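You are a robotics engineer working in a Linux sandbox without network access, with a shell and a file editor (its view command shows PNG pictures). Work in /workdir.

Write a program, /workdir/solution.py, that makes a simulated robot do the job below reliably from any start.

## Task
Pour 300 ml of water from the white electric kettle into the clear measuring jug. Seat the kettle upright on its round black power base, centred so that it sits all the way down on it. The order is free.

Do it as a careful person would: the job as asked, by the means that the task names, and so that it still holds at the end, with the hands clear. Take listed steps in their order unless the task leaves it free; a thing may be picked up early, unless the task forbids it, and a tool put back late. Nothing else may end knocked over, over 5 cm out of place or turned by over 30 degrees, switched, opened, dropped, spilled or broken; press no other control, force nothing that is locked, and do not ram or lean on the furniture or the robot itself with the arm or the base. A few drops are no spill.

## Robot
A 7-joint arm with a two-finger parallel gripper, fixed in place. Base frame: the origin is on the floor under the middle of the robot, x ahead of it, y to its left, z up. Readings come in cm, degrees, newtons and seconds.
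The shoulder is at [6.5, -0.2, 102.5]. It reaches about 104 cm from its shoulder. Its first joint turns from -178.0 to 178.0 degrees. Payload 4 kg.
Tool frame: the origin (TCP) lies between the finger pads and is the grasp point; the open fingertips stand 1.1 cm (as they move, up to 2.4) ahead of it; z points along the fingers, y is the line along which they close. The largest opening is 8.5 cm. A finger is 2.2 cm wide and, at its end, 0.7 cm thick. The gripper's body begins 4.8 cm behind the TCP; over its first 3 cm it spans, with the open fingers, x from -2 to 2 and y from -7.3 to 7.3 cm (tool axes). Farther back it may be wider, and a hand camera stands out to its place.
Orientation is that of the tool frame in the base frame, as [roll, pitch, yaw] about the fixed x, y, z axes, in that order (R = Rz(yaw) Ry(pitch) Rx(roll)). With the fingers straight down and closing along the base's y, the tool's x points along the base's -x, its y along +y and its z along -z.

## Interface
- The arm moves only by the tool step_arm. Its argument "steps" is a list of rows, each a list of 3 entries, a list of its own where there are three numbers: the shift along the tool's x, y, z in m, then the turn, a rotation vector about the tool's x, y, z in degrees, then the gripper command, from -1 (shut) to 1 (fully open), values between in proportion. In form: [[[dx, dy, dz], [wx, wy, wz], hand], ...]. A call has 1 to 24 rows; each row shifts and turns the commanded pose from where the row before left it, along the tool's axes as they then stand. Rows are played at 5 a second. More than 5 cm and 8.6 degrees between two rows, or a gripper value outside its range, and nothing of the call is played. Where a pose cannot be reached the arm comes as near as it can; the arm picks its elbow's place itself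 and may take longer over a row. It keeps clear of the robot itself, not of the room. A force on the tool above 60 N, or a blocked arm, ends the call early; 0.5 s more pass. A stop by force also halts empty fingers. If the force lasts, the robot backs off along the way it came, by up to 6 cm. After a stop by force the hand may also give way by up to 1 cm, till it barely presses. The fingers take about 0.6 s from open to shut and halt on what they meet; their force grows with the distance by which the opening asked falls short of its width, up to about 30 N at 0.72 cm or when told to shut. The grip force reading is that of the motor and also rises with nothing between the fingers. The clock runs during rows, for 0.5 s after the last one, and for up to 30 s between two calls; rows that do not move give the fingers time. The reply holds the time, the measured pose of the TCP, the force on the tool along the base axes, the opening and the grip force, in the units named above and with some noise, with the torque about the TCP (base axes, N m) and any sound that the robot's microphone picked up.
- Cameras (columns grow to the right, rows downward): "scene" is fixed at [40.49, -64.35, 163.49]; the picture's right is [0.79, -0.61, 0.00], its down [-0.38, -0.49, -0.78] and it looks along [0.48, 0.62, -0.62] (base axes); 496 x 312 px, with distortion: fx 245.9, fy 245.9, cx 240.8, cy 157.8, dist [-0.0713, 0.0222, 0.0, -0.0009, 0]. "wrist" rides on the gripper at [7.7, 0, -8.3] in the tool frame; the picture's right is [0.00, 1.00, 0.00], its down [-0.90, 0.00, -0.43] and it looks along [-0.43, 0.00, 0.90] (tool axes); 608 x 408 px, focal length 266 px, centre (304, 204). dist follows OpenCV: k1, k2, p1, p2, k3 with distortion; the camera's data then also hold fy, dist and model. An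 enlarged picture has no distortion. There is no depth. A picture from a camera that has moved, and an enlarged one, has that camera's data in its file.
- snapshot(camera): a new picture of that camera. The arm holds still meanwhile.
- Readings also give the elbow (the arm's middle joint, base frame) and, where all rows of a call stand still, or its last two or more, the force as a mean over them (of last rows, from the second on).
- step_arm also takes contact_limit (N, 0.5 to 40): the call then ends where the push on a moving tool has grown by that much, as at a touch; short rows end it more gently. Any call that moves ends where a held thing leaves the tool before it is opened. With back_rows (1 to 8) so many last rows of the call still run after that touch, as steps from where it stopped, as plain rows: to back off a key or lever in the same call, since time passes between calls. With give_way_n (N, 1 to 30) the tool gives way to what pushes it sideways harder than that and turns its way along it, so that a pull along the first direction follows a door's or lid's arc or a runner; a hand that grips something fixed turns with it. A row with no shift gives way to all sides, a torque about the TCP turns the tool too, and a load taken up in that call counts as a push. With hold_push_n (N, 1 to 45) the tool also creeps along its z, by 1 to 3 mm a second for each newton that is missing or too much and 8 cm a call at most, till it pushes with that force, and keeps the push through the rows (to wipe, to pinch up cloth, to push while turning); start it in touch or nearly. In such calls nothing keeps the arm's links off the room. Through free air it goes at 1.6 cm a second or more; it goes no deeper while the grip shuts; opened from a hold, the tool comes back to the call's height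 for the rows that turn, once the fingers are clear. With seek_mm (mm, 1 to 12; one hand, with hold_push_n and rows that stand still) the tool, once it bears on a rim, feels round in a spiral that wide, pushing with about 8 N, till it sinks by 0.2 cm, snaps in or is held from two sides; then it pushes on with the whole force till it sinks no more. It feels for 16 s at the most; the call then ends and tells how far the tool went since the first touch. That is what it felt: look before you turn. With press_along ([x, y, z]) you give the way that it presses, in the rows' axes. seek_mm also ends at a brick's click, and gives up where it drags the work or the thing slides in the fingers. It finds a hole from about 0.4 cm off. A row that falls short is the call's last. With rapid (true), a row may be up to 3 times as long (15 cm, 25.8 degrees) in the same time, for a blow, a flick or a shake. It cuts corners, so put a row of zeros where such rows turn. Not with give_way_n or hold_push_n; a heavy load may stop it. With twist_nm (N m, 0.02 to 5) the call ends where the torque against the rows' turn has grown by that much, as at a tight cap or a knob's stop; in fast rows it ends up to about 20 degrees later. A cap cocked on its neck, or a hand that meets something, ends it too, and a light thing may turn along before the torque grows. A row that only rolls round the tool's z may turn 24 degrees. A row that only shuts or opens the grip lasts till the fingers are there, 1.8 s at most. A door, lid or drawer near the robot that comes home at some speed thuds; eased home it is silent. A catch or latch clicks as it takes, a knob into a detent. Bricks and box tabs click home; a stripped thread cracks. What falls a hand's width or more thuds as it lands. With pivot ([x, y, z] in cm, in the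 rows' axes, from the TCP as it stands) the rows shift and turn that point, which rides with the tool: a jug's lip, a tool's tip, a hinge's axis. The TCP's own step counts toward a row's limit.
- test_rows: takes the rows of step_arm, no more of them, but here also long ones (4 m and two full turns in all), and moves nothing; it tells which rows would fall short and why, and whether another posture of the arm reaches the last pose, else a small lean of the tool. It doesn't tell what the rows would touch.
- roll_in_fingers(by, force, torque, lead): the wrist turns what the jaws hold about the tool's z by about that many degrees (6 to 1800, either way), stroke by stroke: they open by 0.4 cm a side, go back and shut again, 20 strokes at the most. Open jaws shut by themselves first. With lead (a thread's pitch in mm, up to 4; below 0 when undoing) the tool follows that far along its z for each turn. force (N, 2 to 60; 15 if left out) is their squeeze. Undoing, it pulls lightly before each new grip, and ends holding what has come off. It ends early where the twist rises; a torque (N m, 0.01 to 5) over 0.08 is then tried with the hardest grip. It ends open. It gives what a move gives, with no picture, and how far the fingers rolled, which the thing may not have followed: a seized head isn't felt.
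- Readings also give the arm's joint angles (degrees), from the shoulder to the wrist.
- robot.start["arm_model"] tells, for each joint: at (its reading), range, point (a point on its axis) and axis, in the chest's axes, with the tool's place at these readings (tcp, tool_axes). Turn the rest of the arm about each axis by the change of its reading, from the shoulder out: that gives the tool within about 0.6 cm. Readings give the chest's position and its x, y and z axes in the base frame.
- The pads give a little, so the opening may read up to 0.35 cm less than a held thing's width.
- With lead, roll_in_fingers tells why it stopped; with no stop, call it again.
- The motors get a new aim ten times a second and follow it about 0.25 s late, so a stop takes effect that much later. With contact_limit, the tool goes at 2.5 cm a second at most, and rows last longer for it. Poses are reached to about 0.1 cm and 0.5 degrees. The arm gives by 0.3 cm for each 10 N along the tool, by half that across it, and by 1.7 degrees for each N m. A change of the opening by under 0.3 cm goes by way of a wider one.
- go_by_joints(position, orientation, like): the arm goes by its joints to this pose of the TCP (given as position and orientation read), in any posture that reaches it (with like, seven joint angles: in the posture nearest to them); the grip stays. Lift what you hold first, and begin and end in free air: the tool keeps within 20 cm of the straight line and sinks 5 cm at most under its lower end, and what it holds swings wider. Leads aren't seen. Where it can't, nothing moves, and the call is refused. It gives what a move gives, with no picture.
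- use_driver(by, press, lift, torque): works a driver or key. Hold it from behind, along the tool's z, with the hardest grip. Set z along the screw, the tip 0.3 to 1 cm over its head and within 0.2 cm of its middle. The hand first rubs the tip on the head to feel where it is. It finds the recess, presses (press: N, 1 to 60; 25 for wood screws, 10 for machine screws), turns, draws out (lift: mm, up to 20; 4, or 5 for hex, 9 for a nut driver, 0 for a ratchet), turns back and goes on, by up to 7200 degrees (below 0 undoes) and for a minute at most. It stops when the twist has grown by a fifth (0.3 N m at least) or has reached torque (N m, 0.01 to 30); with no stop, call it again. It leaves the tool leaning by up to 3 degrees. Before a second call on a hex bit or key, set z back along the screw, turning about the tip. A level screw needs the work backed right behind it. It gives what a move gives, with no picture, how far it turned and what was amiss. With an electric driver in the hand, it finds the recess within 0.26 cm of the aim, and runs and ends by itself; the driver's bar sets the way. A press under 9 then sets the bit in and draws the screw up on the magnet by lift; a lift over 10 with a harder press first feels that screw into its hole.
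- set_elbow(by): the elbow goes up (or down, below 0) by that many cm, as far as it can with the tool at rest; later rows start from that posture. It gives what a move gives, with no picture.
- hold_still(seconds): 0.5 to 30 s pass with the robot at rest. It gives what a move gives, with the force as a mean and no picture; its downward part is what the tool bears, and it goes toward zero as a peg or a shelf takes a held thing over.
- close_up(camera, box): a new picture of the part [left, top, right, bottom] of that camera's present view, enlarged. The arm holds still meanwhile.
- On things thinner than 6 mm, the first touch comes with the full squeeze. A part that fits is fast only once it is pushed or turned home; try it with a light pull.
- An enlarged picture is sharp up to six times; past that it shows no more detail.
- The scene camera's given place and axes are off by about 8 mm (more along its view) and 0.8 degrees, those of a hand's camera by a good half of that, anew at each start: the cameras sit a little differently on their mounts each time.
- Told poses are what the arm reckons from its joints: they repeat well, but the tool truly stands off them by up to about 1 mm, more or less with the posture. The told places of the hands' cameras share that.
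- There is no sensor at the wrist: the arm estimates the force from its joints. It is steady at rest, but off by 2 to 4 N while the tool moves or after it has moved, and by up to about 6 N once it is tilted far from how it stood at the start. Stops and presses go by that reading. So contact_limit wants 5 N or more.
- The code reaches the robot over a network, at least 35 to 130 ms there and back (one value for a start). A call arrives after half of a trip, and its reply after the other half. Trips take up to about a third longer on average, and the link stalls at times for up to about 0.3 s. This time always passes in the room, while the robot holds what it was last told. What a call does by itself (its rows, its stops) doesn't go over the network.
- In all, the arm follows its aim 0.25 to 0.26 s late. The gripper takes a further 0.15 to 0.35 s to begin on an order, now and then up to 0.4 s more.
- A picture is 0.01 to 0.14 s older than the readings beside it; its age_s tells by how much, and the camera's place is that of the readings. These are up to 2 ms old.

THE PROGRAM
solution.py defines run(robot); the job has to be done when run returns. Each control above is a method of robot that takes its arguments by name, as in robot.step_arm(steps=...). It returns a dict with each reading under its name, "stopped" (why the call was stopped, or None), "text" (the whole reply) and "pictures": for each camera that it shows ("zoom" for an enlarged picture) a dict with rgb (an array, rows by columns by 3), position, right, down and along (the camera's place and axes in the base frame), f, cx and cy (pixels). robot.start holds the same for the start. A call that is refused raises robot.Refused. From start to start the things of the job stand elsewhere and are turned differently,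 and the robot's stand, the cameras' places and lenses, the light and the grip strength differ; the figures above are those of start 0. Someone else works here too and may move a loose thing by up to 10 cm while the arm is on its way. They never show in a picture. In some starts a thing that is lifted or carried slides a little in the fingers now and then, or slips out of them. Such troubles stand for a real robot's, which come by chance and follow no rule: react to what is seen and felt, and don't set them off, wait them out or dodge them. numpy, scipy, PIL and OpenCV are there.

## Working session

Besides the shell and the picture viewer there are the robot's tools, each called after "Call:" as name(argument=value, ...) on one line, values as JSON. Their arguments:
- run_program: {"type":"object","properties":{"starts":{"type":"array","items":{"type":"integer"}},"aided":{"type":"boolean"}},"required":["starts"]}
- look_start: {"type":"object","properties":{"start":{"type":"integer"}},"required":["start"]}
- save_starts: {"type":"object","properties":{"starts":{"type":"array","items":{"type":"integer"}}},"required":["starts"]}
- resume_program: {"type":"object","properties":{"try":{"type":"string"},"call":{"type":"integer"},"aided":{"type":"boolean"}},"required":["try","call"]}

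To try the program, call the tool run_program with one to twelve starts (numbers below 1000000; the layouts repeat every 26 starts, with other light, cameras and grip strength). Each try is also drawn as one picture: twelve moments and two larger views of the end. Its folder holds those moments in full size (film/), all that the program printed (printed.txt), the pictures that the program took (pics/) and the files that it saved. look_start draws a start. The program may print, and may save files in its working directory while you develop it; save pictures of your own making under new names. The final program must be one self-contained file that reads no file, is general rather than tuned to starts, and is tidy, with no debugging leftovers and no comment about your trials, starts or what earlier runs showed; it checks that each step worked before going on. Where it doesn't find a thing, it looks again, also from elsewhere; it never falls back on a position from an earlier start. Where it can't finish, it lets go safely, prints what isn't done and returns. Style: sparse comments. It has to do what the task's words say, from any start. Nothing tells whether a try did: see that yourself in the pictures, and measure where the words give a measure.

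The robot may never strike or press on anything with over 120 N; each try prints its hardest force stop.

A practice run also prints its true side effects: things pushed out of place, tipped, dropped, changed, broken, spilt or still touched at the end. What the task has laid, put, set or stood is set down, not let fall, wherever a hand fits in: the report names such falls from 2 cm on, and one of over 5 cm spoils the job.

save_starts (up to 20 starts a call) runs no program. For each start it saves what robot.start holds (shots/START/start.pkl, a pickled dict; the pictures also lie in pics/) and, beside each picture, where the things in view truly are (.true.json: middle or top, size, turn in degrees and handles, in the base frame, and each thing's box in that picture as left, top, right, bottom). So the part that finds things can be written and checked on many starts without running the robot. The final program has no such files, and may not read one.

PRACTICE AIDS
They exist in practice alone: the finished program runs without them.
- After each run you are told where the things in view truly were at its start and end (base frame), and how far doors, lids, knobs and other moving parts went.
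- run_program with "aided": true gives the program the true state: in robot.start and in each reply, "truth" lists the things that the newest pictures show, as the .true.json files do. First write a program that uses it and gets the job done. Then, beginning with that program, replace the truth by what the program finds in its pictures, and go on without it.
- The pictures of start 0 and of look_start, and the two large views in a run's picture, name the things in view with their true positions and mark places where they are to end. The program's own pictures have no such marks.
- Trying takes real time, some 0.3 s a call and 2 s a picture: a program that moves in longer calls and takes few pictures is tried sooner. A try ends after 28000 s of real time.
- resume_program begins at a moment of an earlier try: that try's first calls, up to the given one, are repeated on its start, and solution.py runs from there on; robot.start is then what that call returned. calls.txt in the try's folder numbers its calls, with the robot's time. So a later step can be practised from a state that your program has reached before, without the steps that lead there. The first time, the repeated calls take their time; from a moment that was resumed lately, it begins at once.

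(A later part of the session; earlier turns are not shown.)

```bash
cd /workdir/dev; cat p8_job.py
```

```text
TARGET = 300
UNTILTED = 65.0
SURVEY = [(b, 25, 69) for b in (55, 35, 15, -5, -25, -45)] + [(b, 38, 42) for b in (-35, -15, 5, 25, 45)]


class Job:
    def __init__(self, robot):
        self.robot, self.arm = robot, Arm(robot)
        self.wrist_mount = self.scene_mount = FIXED
        self.kettle = self.base = self.jug = self.planner = self.empty = None
        self.sweeps = self.seatings = self.dip = 0
        self.held = self.seated = self.gauged = self.hidden = False
        self.poured, self.steepest, self.tilt, self.heading = 0.0, UNTILTED, 0.0, 0.0

    def look(self, holding=False):
        return View(self.robot.snapshot(camera="wrist")["pictures"]["wrist"], True, self.wrist_mount, holding)

    def zoom(self, whole, place, radius, height):
        """An enlarged picture of a place, by the camera that took the whole one."""
        box = whole.box(place + np.r_[ring(radius, -1)[:, 0], ring(radius, height)[:, 0]])
        camera, mount = ("wrist", self.wrist_mount) if whole.wrist else ("scene", self.scene_mount)
        return View(self.robot.close_up(camera=camera, box=box)["pictures"]["zoom"], whole.wrist, mount, whole.holding)

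    def go(self, goal, bend):
        if not self.arm.travel(goal, bend, slack=25):
            raise Trouble("the arm found no way")

    def survey(self):
        """Sweep the hand's camera over the counter, each time along another line."""
        views, (aside, out) = [], ((0, 0), (8, -3), (-8, 2))[self.sweeps % 3]
        self.sweeps += 1
        self.arm.fingers(8.5)
        for around, radius, dip in SURVEY:
            place = self.arm.kin.shoulder * [1, 1, 0] + (radius + out) * level_dir(around + aside) + 133 * UP
            self.arm.travel(pose(place, tool_axes(around + aside, dip)), 1)
            views.append(self.look())
        self.find_kettle_and_base(views)
        self.find_jug(views)
        if self.empty is None and not self.seatings:
            self.align_scene_camera()

    def find_kettle_and_base(self, views):
        if self.seatings and apart(self.kettle, self.base) < 8:
            (kettle,), (share,), _ = fit(views, [(kettle_outline, self.kettle, LEANING)], WIDE)
            note('resurvey', share, E=kettle)
            if share > 0.5:
                self.kettle = kettle
                return
        lids = peaks(ring_votes(views, 5.9, 107.7, True), 3)
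        kettles = [(standing(lid, yaw), vote) for lid, vote in lids for yaw in HEADINGS]
        kettle = max(kettles, key=lambda entry: entry[1] + contrast(views, handle_outline, entry[0]))[0]
        base = pose(peaks(ring_votes(views, 8.95, 89.7, True), 1)[0][0])
        things = [(kettle_outline, kettle, [1, 1, 0, 0, 0, 5]), (base_outline, base, TILTING)]
        found, shares, shift = fit(views, things, (1.5, 0.8, 0.4, 0.3), np.repeat([0.3, 0.25], 3))
        note('survey', *shares, lean(found[-1]))
        if min(shares) < 0.5:
            raise Trouble(f"the {('kettle', 'base')[np.argmin(shares)]} was not found")
        flat = lean(found[1]) < 2 and shares[1] > 0.75
        if flat:
            things[1] = (base_outline, base, FLAT)
            found, _, more = fit(views, things, (1.2, 0.6, 0.3), np.repeat([0.3, 0.25], 3))
            shift += more
        self.kettle, self.base = found
        self.wrist_mount = self.wrist_mount + shift
        if not flat:
            self.inspect_base()

    def inspect_base(self):
        """Measure from above how a base lies that its cord props up."""
        place, views = self.base[:3, 3], []
        for aside in (-30, 0, 30):
            heading = bearing(place - self.arm.kin.shoulder) + aside
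            if self.arm.travel(pose(place - 13 * level_dir(heading) + 29 * UP, tool_axes(heading, 42)), 1):
                views.append(self.zoom(self.look(), place, 12, 4))
        (base,), (share,), _ = fit(views, [(rim_outline, self.base, LEANING[:5] + [0])], (1, 0.6, 0.4, 0.25, 0.2))
        note('inspect', len(views), share, *apply(base, SEAT), lean(base), bearing(base[:3, 2]))
        if share > 0.5:
            self.base = base

    def find_jug(self, views):
        """Take a close look at the likeliest places, until one shows the jug."""
        others = [(apply(self.kettle, [3, 0, 0]), 13), (self.base[:3, 3], 10), (self.arm.kin.shoulder, 22)]
        posts = tall_things(views, others)
        for rank, place in jug_places(views, [self.kettle[:3, 3], self.base[:3, 3]]):
            planner = Planner(self.arm.kin, posts, place)
            if self.arm.travel(planner.view_jug(place), 1):
                view = self.zoom(self.look(), place, 7.5, 15)
                jug, score = search(view, jug_outline, pose(place), 1.2)
                share = fit([view], [(jug_outline, jug, NEARLY)], (0.4, 0.3, 0.2))[1][0]
                note('jug', rank / 2 + score + share, rank, score, share, apart(jug, pose(place)))
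                if rank / 2 + score + share > 1.78:
                    break
        else:
            raise Trouble("the jug was not found")
        if self.jug is None or np.linalg.norm(place - self.jug) > 1:
            self.empty, self.hidden = None, False
        self.jug, self.planner = place, planner
        self.read_jug(view)

    def align_scene_camera(self):
        """Measure how it sits from the things that the hand's camera has placed, in its picture that fits best."""
        replies = (self.robot.start, self.robot.snapshot(camera="scene"))
        views = [View(reply["pictures"]["scene"], False) for reply in replies]
        told = views[0].frame

        def match(trial):
            view, mount = trial
            view.frame = nudged(told, mount)
            return contrast([view], kettle_outline, self.kettle) + contrast([view], base_outline, self.base) / 2

        mounts = [np.r_[0, 0, 0, a, b, 0] for a in np.linspace(-3, 3, 16) for b in np.linspace(-3, 3, 16)]
        view, coarse = max(((view, mount) for view in views for mount in mounts), key=match)
        view.frame = nudged(told, coarse)
        things = [(kettle_outline, self.kettle, FIXED), (base_outline, self.base, FIXED),
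                  (jug_outline, pose(self.jug), FIXED)]
        self.scene_mount = coarse + fit([view], things, (1.2, 0.8, 0.6), np.full(6, 0.8))[2]
        note('align', views.index(view), *self.scene_mount)

    def see_kettle(self):
        (kettle,), (share,), _ = fit([self.look()], [(kettle_outline, self.kettle, [1, 1, 0, 0, 0, 3])], WIDE[1:])
        note('see', share, apart(kettle, self.kettle), E=kettle)
        if share < 0.5 or apart(kettle, self.kettle) > 2:
            raise Trouble("the kettle is not where it was")
        self.kettle = kettle

    def see_held(self):
        freedom = [0.5, 0.5, 0.5, 2, 4, 3] if self.tilt else [0.3, 0.3, 0.3, 2, 2, 3]
        thing = (handle_outline, self.arm.aim @ np.linalg.inv(hung(self.tilt)), freedom)
        (kettle,), (share,), _ = fit([self.look()], [thing], (1.2, 0.8, 0.5, 0.3))
        note('held', share, apart(kettle, thing[1]), E=kettle)
        if share < 0.5 or apart(kettle, thing[1]) > 4:
            raise Trouble("the kettle does not hang on the fingers as it should")
        return kettle

    def turn_kettle(self, slide, angle, pinch):
        """Slide and turn it on the counter by the top of its handle."""
        arm = self.arm
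        arm.fingers(6.4)
        self.go(hovering(self.kettle @ pinch, arm.kin.shoulder), 1)
        self.see_kettle()
        try:
            arm.follow([shifted(self.kettle @ pinch, 6 * UP)], settle=1)
            self.see_kettle()
            arm.follow([shifted(self.kettle @ pinch, 4 * UP), self.kettle @ pinch], cm=1.2, contact_limit=10)
            arm.fingers(0)
            if not 1.5 < arm.reply["width"] < 3:
                raise Trouble("the fingers missed the handle")
            way = [shifted(self.kettle, slide) @ spin(a) for a in np.linspace(0, angle, int(abs(angle) / 4) + 2)]
            arm.follow([kettle @ pinch for kettle in way], cm=0.8, settle=1)
            self.kettle = way[-1]
        finally:
            arm.fingers(6)
            arm.attempt([shifted(arm.aim, 6 * UP), hovering(arm.aim, arm.kin.shoulder)], cm=2.5)
        self.see_kettle()

    def hook_kettle(self):
        """Put both fingers through the handle, spread them and lift."""
        arm = self.arm
        self.dip = self.planner.entry([self.kettle])[1][0]
        arm.fingers(3.5)
        self.go(hooking(self.kettle, self.dip)[0], -1)
        self.see_kettle()
        try:
            arm.follow(hooking(self.kettle, self.dip)[:3], cm=3, degrees=5)
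            arm.raise_elbow()
            self.see_kettle()
            arm.follow(hooking(self.kettle, self.dip)[2:], cm=1.5, degrees=4, contact_limit=10)
        except Trouble:
            self.withdraw()
            raise
        arm.fingers(8.5)
        self.held, self.seated = True, False
        arm.follow([shifted(arm.aim, 2 * UP), shifted(self.kettle, 3 * UP) @ hung()], cm=0.8, degrees=2, settle=2)
        self.see_held()
        self.rise()

    def pick_up(self):
        if apart(self.kettle, self.base) > 8:
            cost, slide, angle, pinch = self.planner.grab(self.kettle, self.base[:3, 3])
            note('plan', cost, np.linalg.norm(slide), angle)
            if angle or slide.any():
                self.turn_kettle(slide, angle, pinch)
        self.hook_kettle()

    def rise(self):
        kettle = self.arm.aim @ np.linalg.inv(hung())
        self.arm.follow([lowering(kettle, self.arm.kin.shoulder)[0] @ hung()], cm=2)

    def set_down(self, kettle):
        """Lower it until its weight is off the fingers; returns the views taken as the hand leaves."""
        arm = self.arm
        arm.attempt([shifted(kettle, 1.2 * UP) @ hung()], cm=0.5)
        hanging = arm.push()
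        for depth in np.arange(0, kettle[2, 3] - COUNTER + 2.5, 0.3):
            if not arm.attempt([shifted(kettle, -depth * UP) @ hung()], cm=0.4) or arm.push() > hanging + 10:
                break
        note('down', depth, hanging, arm.reply['force'][2])
        self.kettle, self.held = shifted(kettle, min(0, 0.5 - depth) * UP), False
        self.dip = self.planner.entry([self.kettle])[1][0]
        return self.withdraw()

    def withdraw(self):
        arm, way, views = self.arm, hooking(self.kettle, self.dip), []
        arm.fingers(3.5)
        for stop in way[::-1]:
            if apart(stop, way[-1]) > apart(arm.aim, way[-1]) - 1.5:
                arm.attempt([stop], cm=1.2 if apart(stop, way[-1]) < 10 else 3, degrees=4)
                views.append(self.look())
        return views

    def put_back(self):
        """Stand the kettle where it was taken from."""
        way = lowering(self.kettle, self.arm.kin.shoulder)
        if apart(self.arm.aim, way[2] @ hung()) > 5:
            self.tilt_to(0)
            self.rise()
            self.arm.swing(way[0] @ hung())
            self.arm.follow(way[1:3] @ hung(), cm=1.5)
        self.set_down(way[3])

    def glimpse(self):
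        """The scene camera's view of the jug, with the kettle out of its way meanwhile."""
        arm, whole = self.arm, View(self.robot.start["pictures"]["scene"], False, self.scene_mount)
        aside = self.planner.aside(arm.aim @ np.linalg.inv(hung()), self.jug, whole.frame[:3, 3])
        arm.follow([shifted(arm.aim, aside)], cm=2.5, settle=3)
        view = self.zoom(whole, self.jug, 7.5, 15)
        if aside.any():
            arm.follow([shifted(arm.aim, -aside)], cm=2.5)
        return view

    def read_jug(self, view, empty=None):
        """Whether a close view shows the jug in its place; takes its level too, if that shows."""
        jug, score = search(view, jug_outline, pose(self.jug), 8)
        note('sight', view.wrist, score, apart(jug, pose(self.jug)))
        if score < 0.4 or apart(jug, pose(self.jug)) > 1.5:
            return False
        jug = fit([view], [(jug_outline, jug, NEARLY)], (0.4, 0.3, 0.3))[0][0]
        water = water_in(wall_steps(view, jug) - (wall_steps(empty, jug) if empty else 0), view.wrist)
        if water and self.steepest > UNTILTED:
            self.poured, self.gauged = water, True
        note('read', self.steepest, water, score)
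        return True

    def check_jug(self):
        """See that the jug still stands under the lip, and read it."""
        for _ in range(3):
            view = self.glimpse()
            if self.read_jug(view, self.empty) and (self.gauged or self.steepest < 79):
                self.empty = view if self.steepest == UNTILTED else self.empty
                return
        self.hidden = True
        raise Trouble("the scene camera does not show the jug and its level")

    def tilt_to(self, tilt):
        if tilt != self.tilt:
            way = np.linspace(self.tilt, tilt, int(abs(tilt - self.tilt) / 3) + 2)[1:]
            self.tilt = tilt
            self.arm.follow([pouring(self.jug, self.heading, t) @ hung(t) for t in way], cm=3)

    def short(self):
        return self.poured < TARGET - 9 and self.steepest < (98 if self.poured else 83)

    def fill(self):
        """Pour by steps of the tilt. A step gives some 11 ml, and 22 ml more for each degree that it adds."""
        self.heading = self.planner.pour(self.jug)
        self.arm.swing(pouring(self.jug, self.heading, 0) @ hung())
        self.see_held()
        if not self.hidden:  # a hidden jug is read by the hand's camera, with the kettle put back after each step
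            self.check_jug()
            self.tilt_to(50)
            self.check_jug()
        self.tilt_to(UNTILTED)
        droop = UNTILTED - lean(self.see_held())
        note('droop', droop)
        expected = 0
        while self.short():
            need = TARGET - max(self.poured, expected - 12)  # what a step has held back comes with the next
            step = np.clip((need - 35 * (need > 60) - 11) / 22, 0.1, 5 if self.steepest < 79 else 3)
            self.steepest, self.gauged = self.steepest + step, False
            self.poured = expected = self.poured + 11 + 22 * step if self.poured else 0
            self.tilt_to(self.steepest + droop)
            self.robot.hold_still(seconds=2.5)
            self.tilt_to(self.tilt - 12)
            self.robot.hold_still(seconds=1.5)
            self.check_jug()
        self.tilt_to(0)

    def propped(self):
        return lean(self.base) > 1.2

    def find_base(self):
        """Look at the base past the kettle, until two sightings agree."""
        for distance in (36, 43, 31):
            self.arm.swing(self.planner.view_base(self.base[:3, 3], distance) @ hung())
            view = self.look(holding=True)
            base, score = search(view, base_outline, self.base, 13)
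            base = fit([view], [(base_outline, base, FLAT)], (1.2, 0.8, 0.4, 0.3))[0][0]
            note('base', score, apart(base, self.base))
            if score < 0.35:
                continue
            if self.propped() and apart(base, self.base) < 2.5:  # from so low, its edge merges with its shadow
                return
            if apart(base, self.base) < 1.2:
                self.base = between(self.base, base, 2)[0]
                return
            self.base = base
        raise Trouble("the base was not found")

    def check_seat(self, views):
        """Measure how the kettle sits, and return how far it is off the middle."""
        (kettle,), (share,), _ = fit(views, [(kettle_outline, self.kettle, LEANING)], WIDE)
        offset = np.linalg.norm((kettle[:3, 3] - apply(self.base, SEAT))[:2])
        note('seated', share, offset, kettle[2, 3] - COUNTER, lean(kettle), E=kettle)
        if share < 0.5:
            self.seated = False
            raise Trouble("the kettle is not where it was set down")
        self.kettle, height = kettle, kettle[2, 3] - COUNTER
        limits = (3, 2.6, 4.5) if self.propped() else (1.2, 2.3, 2)  # a propped base shifts and stays a little aslant
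        self.seated = height > 1 and np.less((offset, height, lean(kettle)), limits).all()
        return offset

    def press_home(self, rocking):
        """Press on the lid, well aside from its knob, so that a cord under the kettle or its base gives way."""
        arm, lid = self.arm, apply(self.kettle, [2.9, 0, 20.5])
        tool = standing(lid, bearing(lid - arm.kin.shoulder) - 95) @ pose([0, -1.5, 2], turn([-128, 0, 0]))
        arm.fingers(0)
        arm.follow([shifted(tool, 5 * UP), shifted(tool, 2 * UP)], cm=2)
        if not arm.attempt([shifted(tool, -1.5 * UP)], cm=0.4, contact_limit=8):
            circles = [shifted(arm.aim, aside) for aside in rocking * level_dir(np.arange(0, 990, 45))]
            arm.attempt(circles + [arm.aim], hold_push_n=40, press_along=(-arm.aim[2, :3]).tolist())
        away = [shifted(arm.aim, self.kettle[:3, :3] @ by) for by in ([0, 0, 0.4], [1.5, 0, 0.9], [1.5, 0, 6])]
        arm.attempt(away, cm=0.6, settle=2)
        arm.aim = arm.measured()
        arm.follow(hooking(self.kettle, self.dip)[:3], cm=3, degrees=5)
        return self.withdraw()

    def seat(self):
        self.find_base()
        way = self.planner.seat(self.base)
        self.arm.swing(way[0] @ hung())
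        slip = (self.see_held() - way[0])[:3, 3] * [1, 1, 0]
        way[:, :3, 3] -= slip - unit(slip) * min(0.25, np.linalg.norm(slip))
        note('slip', *slip)
        self.arm.follow(way[1:3] @ hung(), cm=1.5)
        self.seatings += 1
        offset = self.check_seat(self.set_down(way[3])[1:])
        for presses in range(4):
            if offset > 3 or (self.seated and (presses > 1 or not self.propped())):
                break
            offset = self.check_seat(self.press_home(rocking=0.2 * presses))

    def work(self, pour):
        if self.planner is None:
            self.survey()
        self.pick_up()
        if pour and self.short():
            self.fill()
        self.seat()

    def let_go(self):
        """Free the hand in a place known to be clear, and have the counter surveyed anew."""
        for way_out in (self.put_back, self.seat, self.put_back):
            try:
                if self.held:
                    way_out()
            except (Trouble, self.robot.Refused) as trouble:
                print(f"Could not set the kettle down there: {trouble}.")
        self.planner = None

    def missing(self):
        checks = (("no water was poured", self.steepest > UNTILTED),
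                  ("the level in the jug could not be read", self.gauged or self.steepest == UNTILTED),
                  (f"the jug holds about {self.poured:.0f} ml", not self.gauged or abs(self.poured - TARGET) < 25),
                  ("the kettle is not seated on its base", self.seated),
                  ("the kettle still hangs on the hand", not self.held))
        return [what for what, done in checks if not done]


def run(robot):
    job = Job(robot)
    for pour in [True] * 8 + [False] * 3:
        try:
            job.work(pour)
        except (Trouble, robot.Refused) as trouble:
            print(f"Starting over: {trouble}.")
            job.let_go()
        if job.held or (not (pour and job.short()) and (job.seated or job.seatings >= 3)):
            break
    if job.missing():
        print(f"Not done: {'; '.join(job.missing())}.")
    else:
        print(f"Done: the jug holds about {job.poured:.0f} ml and the kettle is seated on its base.")
```

```bash
cd /workdir/dev; diff old5_job.py p8_job.py; diff old5_plan.py p7_plan.py; cat /workdir/runs/056_start1078/printed.txt; cat /workdir/runs/056_start1085/printed.txt; cat /workdir/runs/056_start1086/printed.txt
```

```text
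77c77
<         (base,), (share,), _ = fit(views, [(base_outline, self.base, LEANING[:5] + [0])], (1, 0.6, 0.4, 0.25, 0.2))
---
>         (base,), (share,), _ = fit(views, [(rim_outline, self.base, LEANING[:5] + [0])], (1, 0.6, 0.4, 0.25, 0.2))
276a277
>         expected = 0
278c279
<             need = TARGET - self.poured
---
>             need = TARGET - max(self.poured, expected - 12)  # what a step has held back comes with the next
281c282
<             self.poured += 11 + 22 * step if self.poured else 0
---
>             self.poured = expected = self.poured + 11 + 22 * step if self.poured else 0
288a290,292
>     def propped(self):
>         return lean(self.base) > 1.2
> 
291d294
<         freedom = TILTING if self.seatings and lean(self.base) > 1 else FLAT
296c299
<             base = fit([view], [(base_outline, base, freedom)], (1.2, 0.8, 0.4, 0.3))[0][0]
---
>             base = fit([view], [(base_outline, base, FLAT)], (1.2, 0.8, 0.4, 0.3))[0][0]
298c301,305
<             if score > 0.35 and apart(base, self.base) < 1.2:
---
>             if score < 0.35:
>                 continue
>             if self.propped() and apart(base, self.base) < 2.5:  # from so low, its edge merges with its shadow
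>                 return
>             if apart(base, self.base) < 1.2:
301,302c308
<             if score > 0.35:
<                 self.base = base
---
>             self.base = base
304a311,338
>     def check_seat(self, views):
>         """Measure how the kettle sits, and return how far it is off the middle."""
>         (kettle,), (share,), _ = fit(views, [(kettle_outline, self.kettle, LEANING)], WIDE)
>         offset = np.linalg.norm((kettle[:3, 3] - apply(self.base, SEAT))[:2])
>         note('seated', share, offset, kettle[2, 3] - COUNTER, lean(kettle), E=kettle)
>         if share < 0.5:
>             self.seated = False
>             raise Trouble("the kettle is not where it was set down")
>         self.kettle, height = kettle, kettle[2, 3] - COUNTER
>         limits = (3, 2.6, 4.5) if self.propped() else (1.2, 2.3, 2)  # a propped base shifts and stays a little aslant
>         self.seated = height > 1 and np.less((offset, height, lean(kettle)), limits).all()
>         return offset
> 
>     def press_home(self, rocking):
>         """Press on the lid, well aside from its knob, so that a cord under the kettle or its base gives way."""
>         arm, lid = self.arm, apply(self.kettle, [2.9, 0, 20.5])
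>         tool = standing(lid, bearing(lid - arm.kin.shoulder) - 95) @ pose([0, -1.5, 2], turn([-128, 0, 0]))
>         arm.fingers(0)
>         arm.follow([shifted(tool, 5 * UP), shifted(tool, 2 * UP)], cm=2)
>         if not arm.attempt([shifted(tool, -1.5 * UP)], cm=0.4, contact_limit=8):
>             circles = [shifted(arm.aim, aside) for aside in rocking * level_dir(np.arange(0, 990, 45))]
>             arm.attempt(circles + [arm.aim], hold_push_n=40, press_along=(-arm.aim[2, :3]).tolist())
>         away = [shifted(arm.aim, self.kettle[:3, :3] @ by) for by in ([0, 0, 0.4], [1.5, 0, 0.9], [1.5, 0, 6])]
>         arm.attempt(away, cm=0.6, settle=2)
>         arm.aim = arm.measured()
>         arm.follow(hooking(self.kettle, self.dip)[:3], cm=3, degrees=5)
>         return self.withdraw()
> 
307c341
<         way = self.planner.seat(self.base, upright=self.seatings > 0)
---
>         way = self.planner.seat(self.base)
314,322c348,352
<         views = self.set_down(way[3])
<         (kettle,), (share,), _ = fit(views[1:], [(kettle_outline, self.kettle, LEANING)], WIDE)
<         error = kettle[:3, 3] - apply(self.base, SEAT)
<         note('seated', share, *error, lean(kettle), E=kettle)
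<         if share < 0.5:
<             raise Trouble("the kettle is not where it was set down")
<         self.kettle = kettle
<         self.seated = (np.linalg.norm(error[:2]) < 1.2 and error[2] < 0.6 and kettle[2, 3] > COUNTER + 1
<                        and lean(kettle) < np.clip(lean(self.base) + 0.5, 2, 6))
---
>         offset = self.check_seat(self.set_down(way[3])[1:])
>         for presses in range(4):
>             if offset > 3 or (self.seated and (presses > 1 or not self.propped())):
>                 break
>             offset = self.check_seat(self.press_home(rocking=0.2 * presses))
122,130c122,124
<     def seat(self, base, upright):
<         """The kettle's way onto its base, with the hand coming from the open side of the counter.
< 
<         On a base that lies aslant it comes down square to it, or else upright so as to press it flat.
<         """
<         seat = base @ pose(SEAT)
<         if upright:
<             seat = pose(seat[:3, 3] + 7 * np.sin(np.radians(lean(base))) * UP)
<         ways = np.array([lowering(seat @ spin(yaw), self.kin.shoulder) for yaw in HEADINGS])
---
>     def seat(self, base):
>         """The kettle's way squarely onto its base, with the hand coming from the open side of the counter."""
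>         ways = np.array([lowering(base @ standing(SEAT, yaw), self.kin.shoulder) for yaw in HEADINGS])
Done: the jug holds about 298 ml and the kettle is seated on its base.
Starting over: the kettle is not where it was set down.
Not done: the kettle is not seated on its base.
Starting over: the kettle is not where it was set down.
Done: the jug holds about 296 ml and the kettle is seated on its base.
```

View /workdir/runs/056_start1078/film.png

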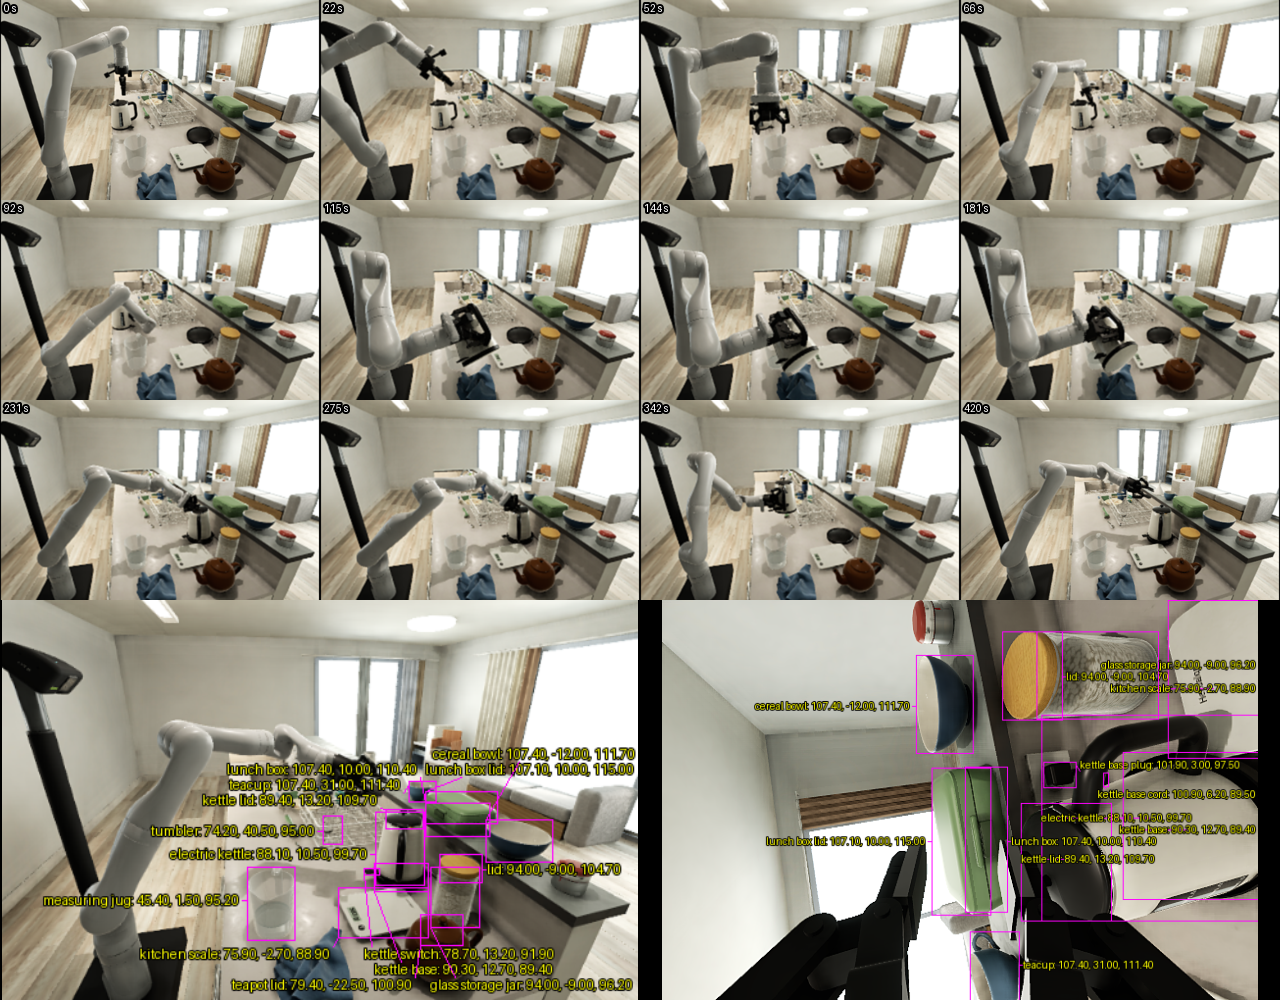

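View /workdir/runs/056_start1085/film.png

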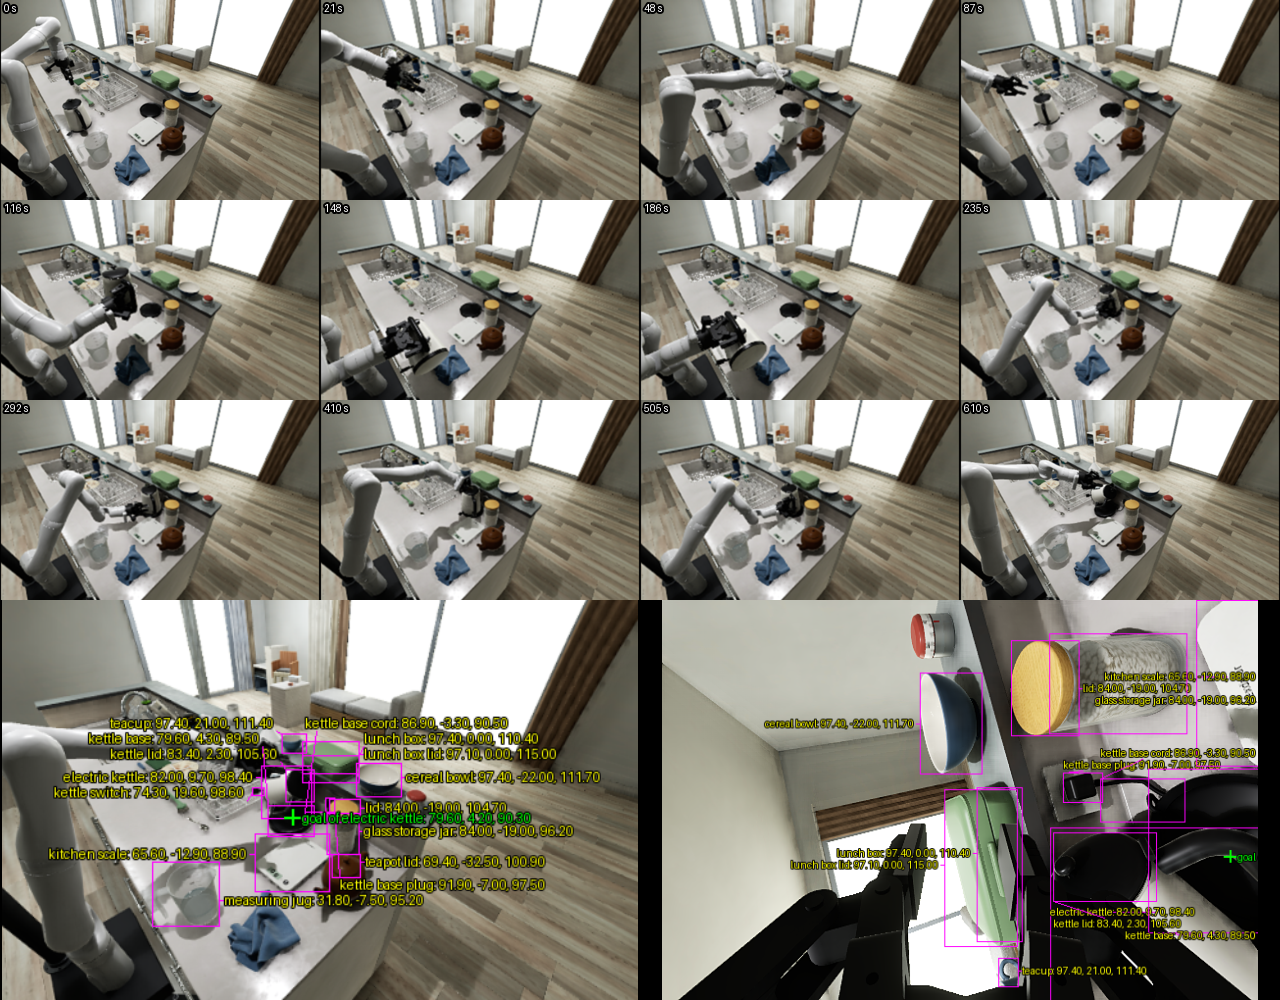

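```bash
cd /workdir/runs; for s in 1078 1085 1086; do echo == $s; wc -l 056_start$s/calls.txt; grep -n -i -E "hold_push|press_along|stop" 056_start$s/calls.txt | cut -c1-220 | tail -20; ls 056_start$s; done; head -5 056_start1078/calls.txt | cut -c1-300; ls -d 054* 055* 053*; cat 055*/printed.txt | grep -E "seated|TRUE|true|Start|Done|done" | cut -c1-200 | head -50
```

```text
== 1078
276 056_start1078/calls.txt
calls.txt
film
film.png
pics
printed.txt
solution.py
== 1085
400 056_start1085/calls.txt
calls.txt
film
film.png
pics
printed.txt
solution.py
== 1086
322 056_start1086/calls.txt
calls.txt
film
film.png
pics
printed.txt
solution.py
1 0.8 s step_arm
2 0.9 s test_rows
3 6.0 s step_arm
4 6.1 s snapshot
5 6.2 s test_rows
053_start98
054_start98
055_start1052
055_start1059
055_start71
055_start72
Done: the jug holds about 296 ml and the kettle is seated on its base.
Not done: the kettle is not seated on its base.
Not done: the kettle is not seated on its base.
Not done: the kettle is not seated on its base.
```

```bash
cd /workdir/runs; ls 055_start71; for d in 054_start98 055_start1052 055_start1059 055_start71 055_start72; do echo == $d; cat $d/*.txt $d/*.log 2>/dev/null | grep -E "seated|seat |TRUE|true|inspect|down|Start|Done" | cut -c1-170 | head -24; done; diff 055_start71/solution.py ../solution.py | grep -v "note(" | grep -A12 -B12 -E "press_home|2\.9, 0" | head -90
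```

```text
calls.txt
film
film.png
job.pkl
log.pkl
notes.txt
pics
printed.txt
solution.py
== 054_start98
== 055_start1052
52 #19 inspect 3 0.91 90.17 13.33 91.34 9.42 178.05
224 #39 down 1.20 -7.73 4.30
232 #44 seated 0.86 0.26 2.92 9.40 | r 1 0 1 s -0.0 0.1 0.2
256 #47 seated 0.86 0.20 2.43 4.91 | r 1 0 0 s -0.0 0.2 0.3
280 #50 seated 0.84 0.21 2.17 3.48 | r 1 1 1 s -0.1 0.2 0.2
seat 1 False K [89.9 13.4 90.7] lean 8.6 to 177 B [90.3, 13.1, 90.3] 9 rel [-0.4  0.3  0.4] est 90.92 9.4
seat 1 False K [89.8 13.3 90.1] lean 4.3 to 158 B [90.3, 12.9, 89.7] 4 rel [-0.5  0.4  0.4] est 90.43 4.9
seat 1 True K [89.8 13.2 89.9] lean 2.8 to 137 B [90.2, 12.9, 89.5] 3 rel [-0.4  0.3  0.4] est 90.17 3.5
Done: the jug holds about 296 ml and the kettle is seated on its base.
== 055_start1059
42 #19 inspect 3 0.86 82.75 1.00 90.25 2.58 132.16
224 #39 down 2.10 1.11 13.80
232 #44 seated 0.84 0.87 3.03 9.63 | r 1 0 0 s -0.1 0.1 0.1
256 #47 seated 0.88 1.51 3.02 9.92 | r 1 1 1 s -0.2 0.1 0.2
280 #50 seated 0.85 1.58 2.89 9.12 | r 1 1 0 s -0.1 0.2 0.2
304 #53 seated 0.84 1.64 2.82 8.55 | r 1 1 0 s -0.1 0.1 0.2
328 #56 seated 0.84 1.63 2.80 8.43 | r 1 1 0 s -0.1 0.2 0.2
360 #61 down 0.30 -8.52 4.00
369 #66 seated 0.85 0.17 2.82 4.02 | r 1 0 0 s -0.1 0.1 0.1
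392 #69 seated 0.84 1.25 2.63 7.22 | r 1 1 0 s -0.1 0.1 0.2
416 #72 seated 0.84 1.26 2.52 6.77 | r 1 1 1 s -0.2 0.1 0.2
439 #75 seated 0.86 1.13 2.51 6.45 | r 1 1 0 s -0.2 0.1 0.2
463 #78 seated 0.83 1.03 2.44 6.13 | r 1 1 1 s -0.2 0.1 0.2
498 #83 down 0.60 -6.60 3.80
506 #88 seated 0.89 0.20 2.67 3.55 | r 1 0 0 s -0.1 0.1 0.1
530 #91 seated 0.86 0.75 2.42 5.93 | r 1 1 1 s -0.1 0.0 0.2
554 #94 seated 0.83 0.97 2.40 5.92 | r 1 1 0 s -0.2 0.1 0.2
579 #97 seated 0.86 0.88 2.37 5.82 | r 1 1 1 s -0.1 0.1 0.2
603 #100 seated 0.85 0.83 2.42 5.85 | r 1 1 0 s -0.1 0.2 0.2
seat 1 False K [83.5  0.9 90.9] lean 8.8 to 173 B [83.0, 0.7, 89.5] 2 rel [0.5 0.2 1.4] est 91.03 9.6
seat 1 False K [84.1  1.2 90.8] lean 8.9 to -169 B [83.0, 1.3, 89.4] 2 rel [ 1.1 -0.1  1.4] est 91.02 9.9
seat 1 False K [84.1  1.2 90.7] lean 8.1 to -169 B [83.0, 1.1, 89.4] 2 rel [1.1 0.1 1.3] est 90.89 9.1
seat 1 False K [84.2  1.1 90.6] lean 7.4 to -175 B [83.0, 1.0, 89.4] 2 rel [1.2 0.1 1.2] est 90.82 8.6
seat 1 False K [84.2  0.9 90.6] lean 7.4 to -179 B [83.0, 0.9, 89.4] 2 rel [ 1.2 -0.   1.2] est 90.80 8.4
== 055_start71
42 #19 inspect 3 0.86 82.86 0.78 90.24 3.09 139.86
221 #39 down 1.50 -4.15 7.00
229 #44 seated 0.83 0.79 3.15 10.20 | r 1 0 0 s 0.0 0.3 0.2
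253 #47 seated 0.85 0.60 2.83 8.58 | r 1 1 0 s -0.1 0.3 0.2
277 #50 seated 0.83 0.43 2.71 7.87 | r 1 1 0 s -0.0 0.3 0.2
301 #53 seated 0.82 0.31 2.61 7.10 | r 1 1 0 s -0.1 0.3 0.2
325 #56 seated 0.84 0.22 2.56 6.84 | r 1 1 0 s -0.1 0.3 0.2
358 #61 down 0.60 -9.31 1.40
367 #66 seated 0.87 0.23 2.50 6.24 | r 1 0 0 s 0.0 0.3 0.2
390 #69 seated 0.82 0.16 2.51 6.14 | r 1 1 1 s -0.1 0.2 0.3
414 #72 seated 0.82 0.07 2.49 6.20 | r 1 1 1 s -0.1 0.2 0.3
437 #75 seated 0.82 0.04 2.47 6.12 | r 1 1 1 s -0.1 0.2 0.3
461 #78 seated 0.83 0.01 2.48 6.20 | r 1 1 1 s -0.1 0.2 0.3
494 #83 down 0.60 -9.65 2.80
503 #88 seated 0.85 0.34 2.43 5.90 | r 1 1 0 s -0.0 0.3 0.2
526 #91 seated 0.82 0.19 2.50 6.30 | r 1 1 0 s -0.1 0.2 0.3
550 #94 seated 0.80 0.20 2.49 6.32 | r 1 1 0 s -0.1 0.3 0.3
574 #97 seated 0.84 0.18 2.48 6.32 | r 1 1 1 s -0.1 0.2 0.3
598 #100 seated 0.83 0.16 2.48 6.23 | r 1 1 1 s -0.1 0.2 0.3
seat 1 False K [83.4  0.7 90.9] lean 9.0 to 164 B [82.8, 0.7, 89.5] 3 rel [ 0.6 -0.   1.4] est 91.15 10.2
seat 1 False K [83.1  1.2 90.5] lean 7.4 to -178 B [83.2, 2.2, 89.4] 2 rel [-0.1 -1.   1.1] est 90.83 8.6
seat 1 False K [82.9  1.2 90.5] lean 6.7 to -176 B [83.2, 2.0, 89.4] 2 rel [-0.3 -0.8  1.1] est 90.71 7.9
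seat 1 False K [82.8  1.1 90.3] lean 5.9 to -177 B [83.1, 1.8, 89.4] 2 rel [-0.3 -0.7  0.9] est 90.61 7.1
seat 1 False K [82.8  1.  90.3] lean 5.6 to -174 B [83.2, 1.7, 89.4] 2 rel [-0.4 -0.7  0.9] est 90.56 6.8
== 055_start72
44 #19 inspect 3 0.84 86.99 8.66 90.99 7.02 40.50
228 #39 down 0.90 -9.96 2.30
238 #44 seated 0.84 0.42 3.00 4.57 | r 0 0 1 s 0.1 -0.1 0.2
262 #47 seated 0.85 1.72 2.53 2.55 | r 0 0 1 s -0.0 -0.0 0.3
288 #50 seated 0.77 3.26 2.58 3.98 | r 1 0 1 s 0.0 -0.1 0.3
326 #55 down 0.90 -10.70 2.10
335 #60 seated 0.83 0.20 2.75 6.17 | r 1 0 1 s 0.1 -0.1 0.2
360 #63 seated 0.82 1.84 2.83 5.88 | r 0 0 0 s 0.0 -0.0 0.4
384 #66 seated 0.84 2.94 2.57 4.32 | r 0 0 1 s 0.0 -0.1 0.3
425 #71 down 1.20 -10.31 2.50
434 #76 seated 0.85 0.54 2.61 5.79 | r 0 0 0 s 0.0 0.0 0.2
458 #79 seated 0.84 2.31 2.47 4.27 | r 1 0 0 s 0.0 0.1 0.1
482 #82 seated 0.86 3.44 2.59 4.02 | r 1 0 1 s -0.0 -0.0 0.3
seat 1 False K [87.5  8.5 90.8] lean 4.6 to 59 B [87.8, 8.7, 89.9] 6 rel [-0.3 -0.2  0.9] est 91.00 4.6
seat 1 False K [88.7  9.  90.2] lean 2.4 to 103 B [88.7, 9.4, 89.5] 3 rel [-0.  -0.4  0.7] est 90.53 2.6
seat 1 False K [88.9 11.4 90.3] lean 3.3 to 125 B [89.0, 10.7, 89.5] 2 rel [-0.1  0.7  0.8] est 90.58 4.0
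seat 2 False K [87.3  8.6 90.5] lean 6.1 to 63 B [88.8, 9.9, 89.5] 2 rel [-1.5 -1.3  1. ] est 90.75 6.2
seat 2 False K [87.9 10.2 90.5] lean 6.0 to 69 B [89.1, 11.5, 89.5] 2 rel [-1.2 -1.3  1. ] est 90.83 5.9
seat 2 False K [89.  10.8 90.3] lean 4.2 to 115 B [88.8, 11.2, 89.5] 2 rel [ 0.2 -0.4  0.8] est 90.57 4.3
seat 3 False K [87.5  8.8 90.4] lean 5.7 to 84 B [88.3, 10.1, 89.5] 2 rel [-0.8 -1.3  0.9] est 90.61 5.8
seat 3 False K [88.9  9.9 90.3] lean 3.8 to 119 B [88.8, 10.6, 89.5] 3 rel [ 0.1 -0.7  0.8] est 90.47 4.3
seat 3 False K [89.  11.4 90.3] lean 3.4 to 137 B [89.0, 11.4, 89.5] 2 rel [-0.   0.   0.8] est 90.59 4.0
Not done: the kettle is not seated on its base.
958d945
965d951
998d983
1022d1006
1037d1020
1038a1022
>             self.seated = False
1041c1025
<         limits = (2, 2.45, 4.5) if self.propped() else (1.2, 2.3, 2)
---
>         limits = (3, 2.6, 4.5) if self.propped() else (1.2, 2.3, 2)  # a propped base shifts and stays a little aslant
1045,1047c1029,1031
<     def press_home(self):
<         """Press on the lid and rock the kettle a little, so that a cord under it or under its base gives way."""
<         arm, lid = self.arm, apply(self.kettle, [1.8, 0, 20.7])
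---
>     def press_home(self, rocking):
>         """Press on the lid, well aside from its knob, so that a cord under the kettle or its base gives way."""
>         arm, lid = self.arm, apply(self.kettle, [2.9, 0, 20.5])
1052c1036
<             circles = [shifted(arm.aim, aside) for aside in 0.5 * level_dir(np.arange(0, 990, 45))]
---
>             circles = [shifted(arm.aim, aside) for aside in rocking * level_dir(np.arange(0, 990, 45))]
1054c1038,1039
<         arm.attempt([shifted(arm.aim, 6 * UP)], cm=0.6, settle=2)
---
>         away = [shifted(arm.aim, self.kettle[:3, :3] @ by) for by in ([0, 0, 0.4], [1.5, 0, 0.9], [1.5, 0, 6])]
>         arm.attempt(away, cm=0.6, settle=2)
1065d1049
1070c1054
<             if offset > 2.5 or (self.seated and (presses or not self.propped())):
---
>             if offset > 3 or (self.seated and (presses > 1 or not self.propped())):
1072c1056
<             offset = self.check_seat(self.press_home())
---
>             offset = self.check_seat(self.press_home(rocking=0.2 * presses))
1115,1206d1098
< 
< import pickle, time
< def things(d):
<     out={}
<     for t in d['truth']: out.setdefault(t['name'],{}).update(t)
<     return out
< def kettle_truth(d):
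<     k=things(d)['electric kettle']
<     c=np.array(k['centre'])-3.15*level_dir(k['yaw']); c[2]=k['foot_top_z'][0]
<     return c,k['yaw']
< def jug_truth(d):
```

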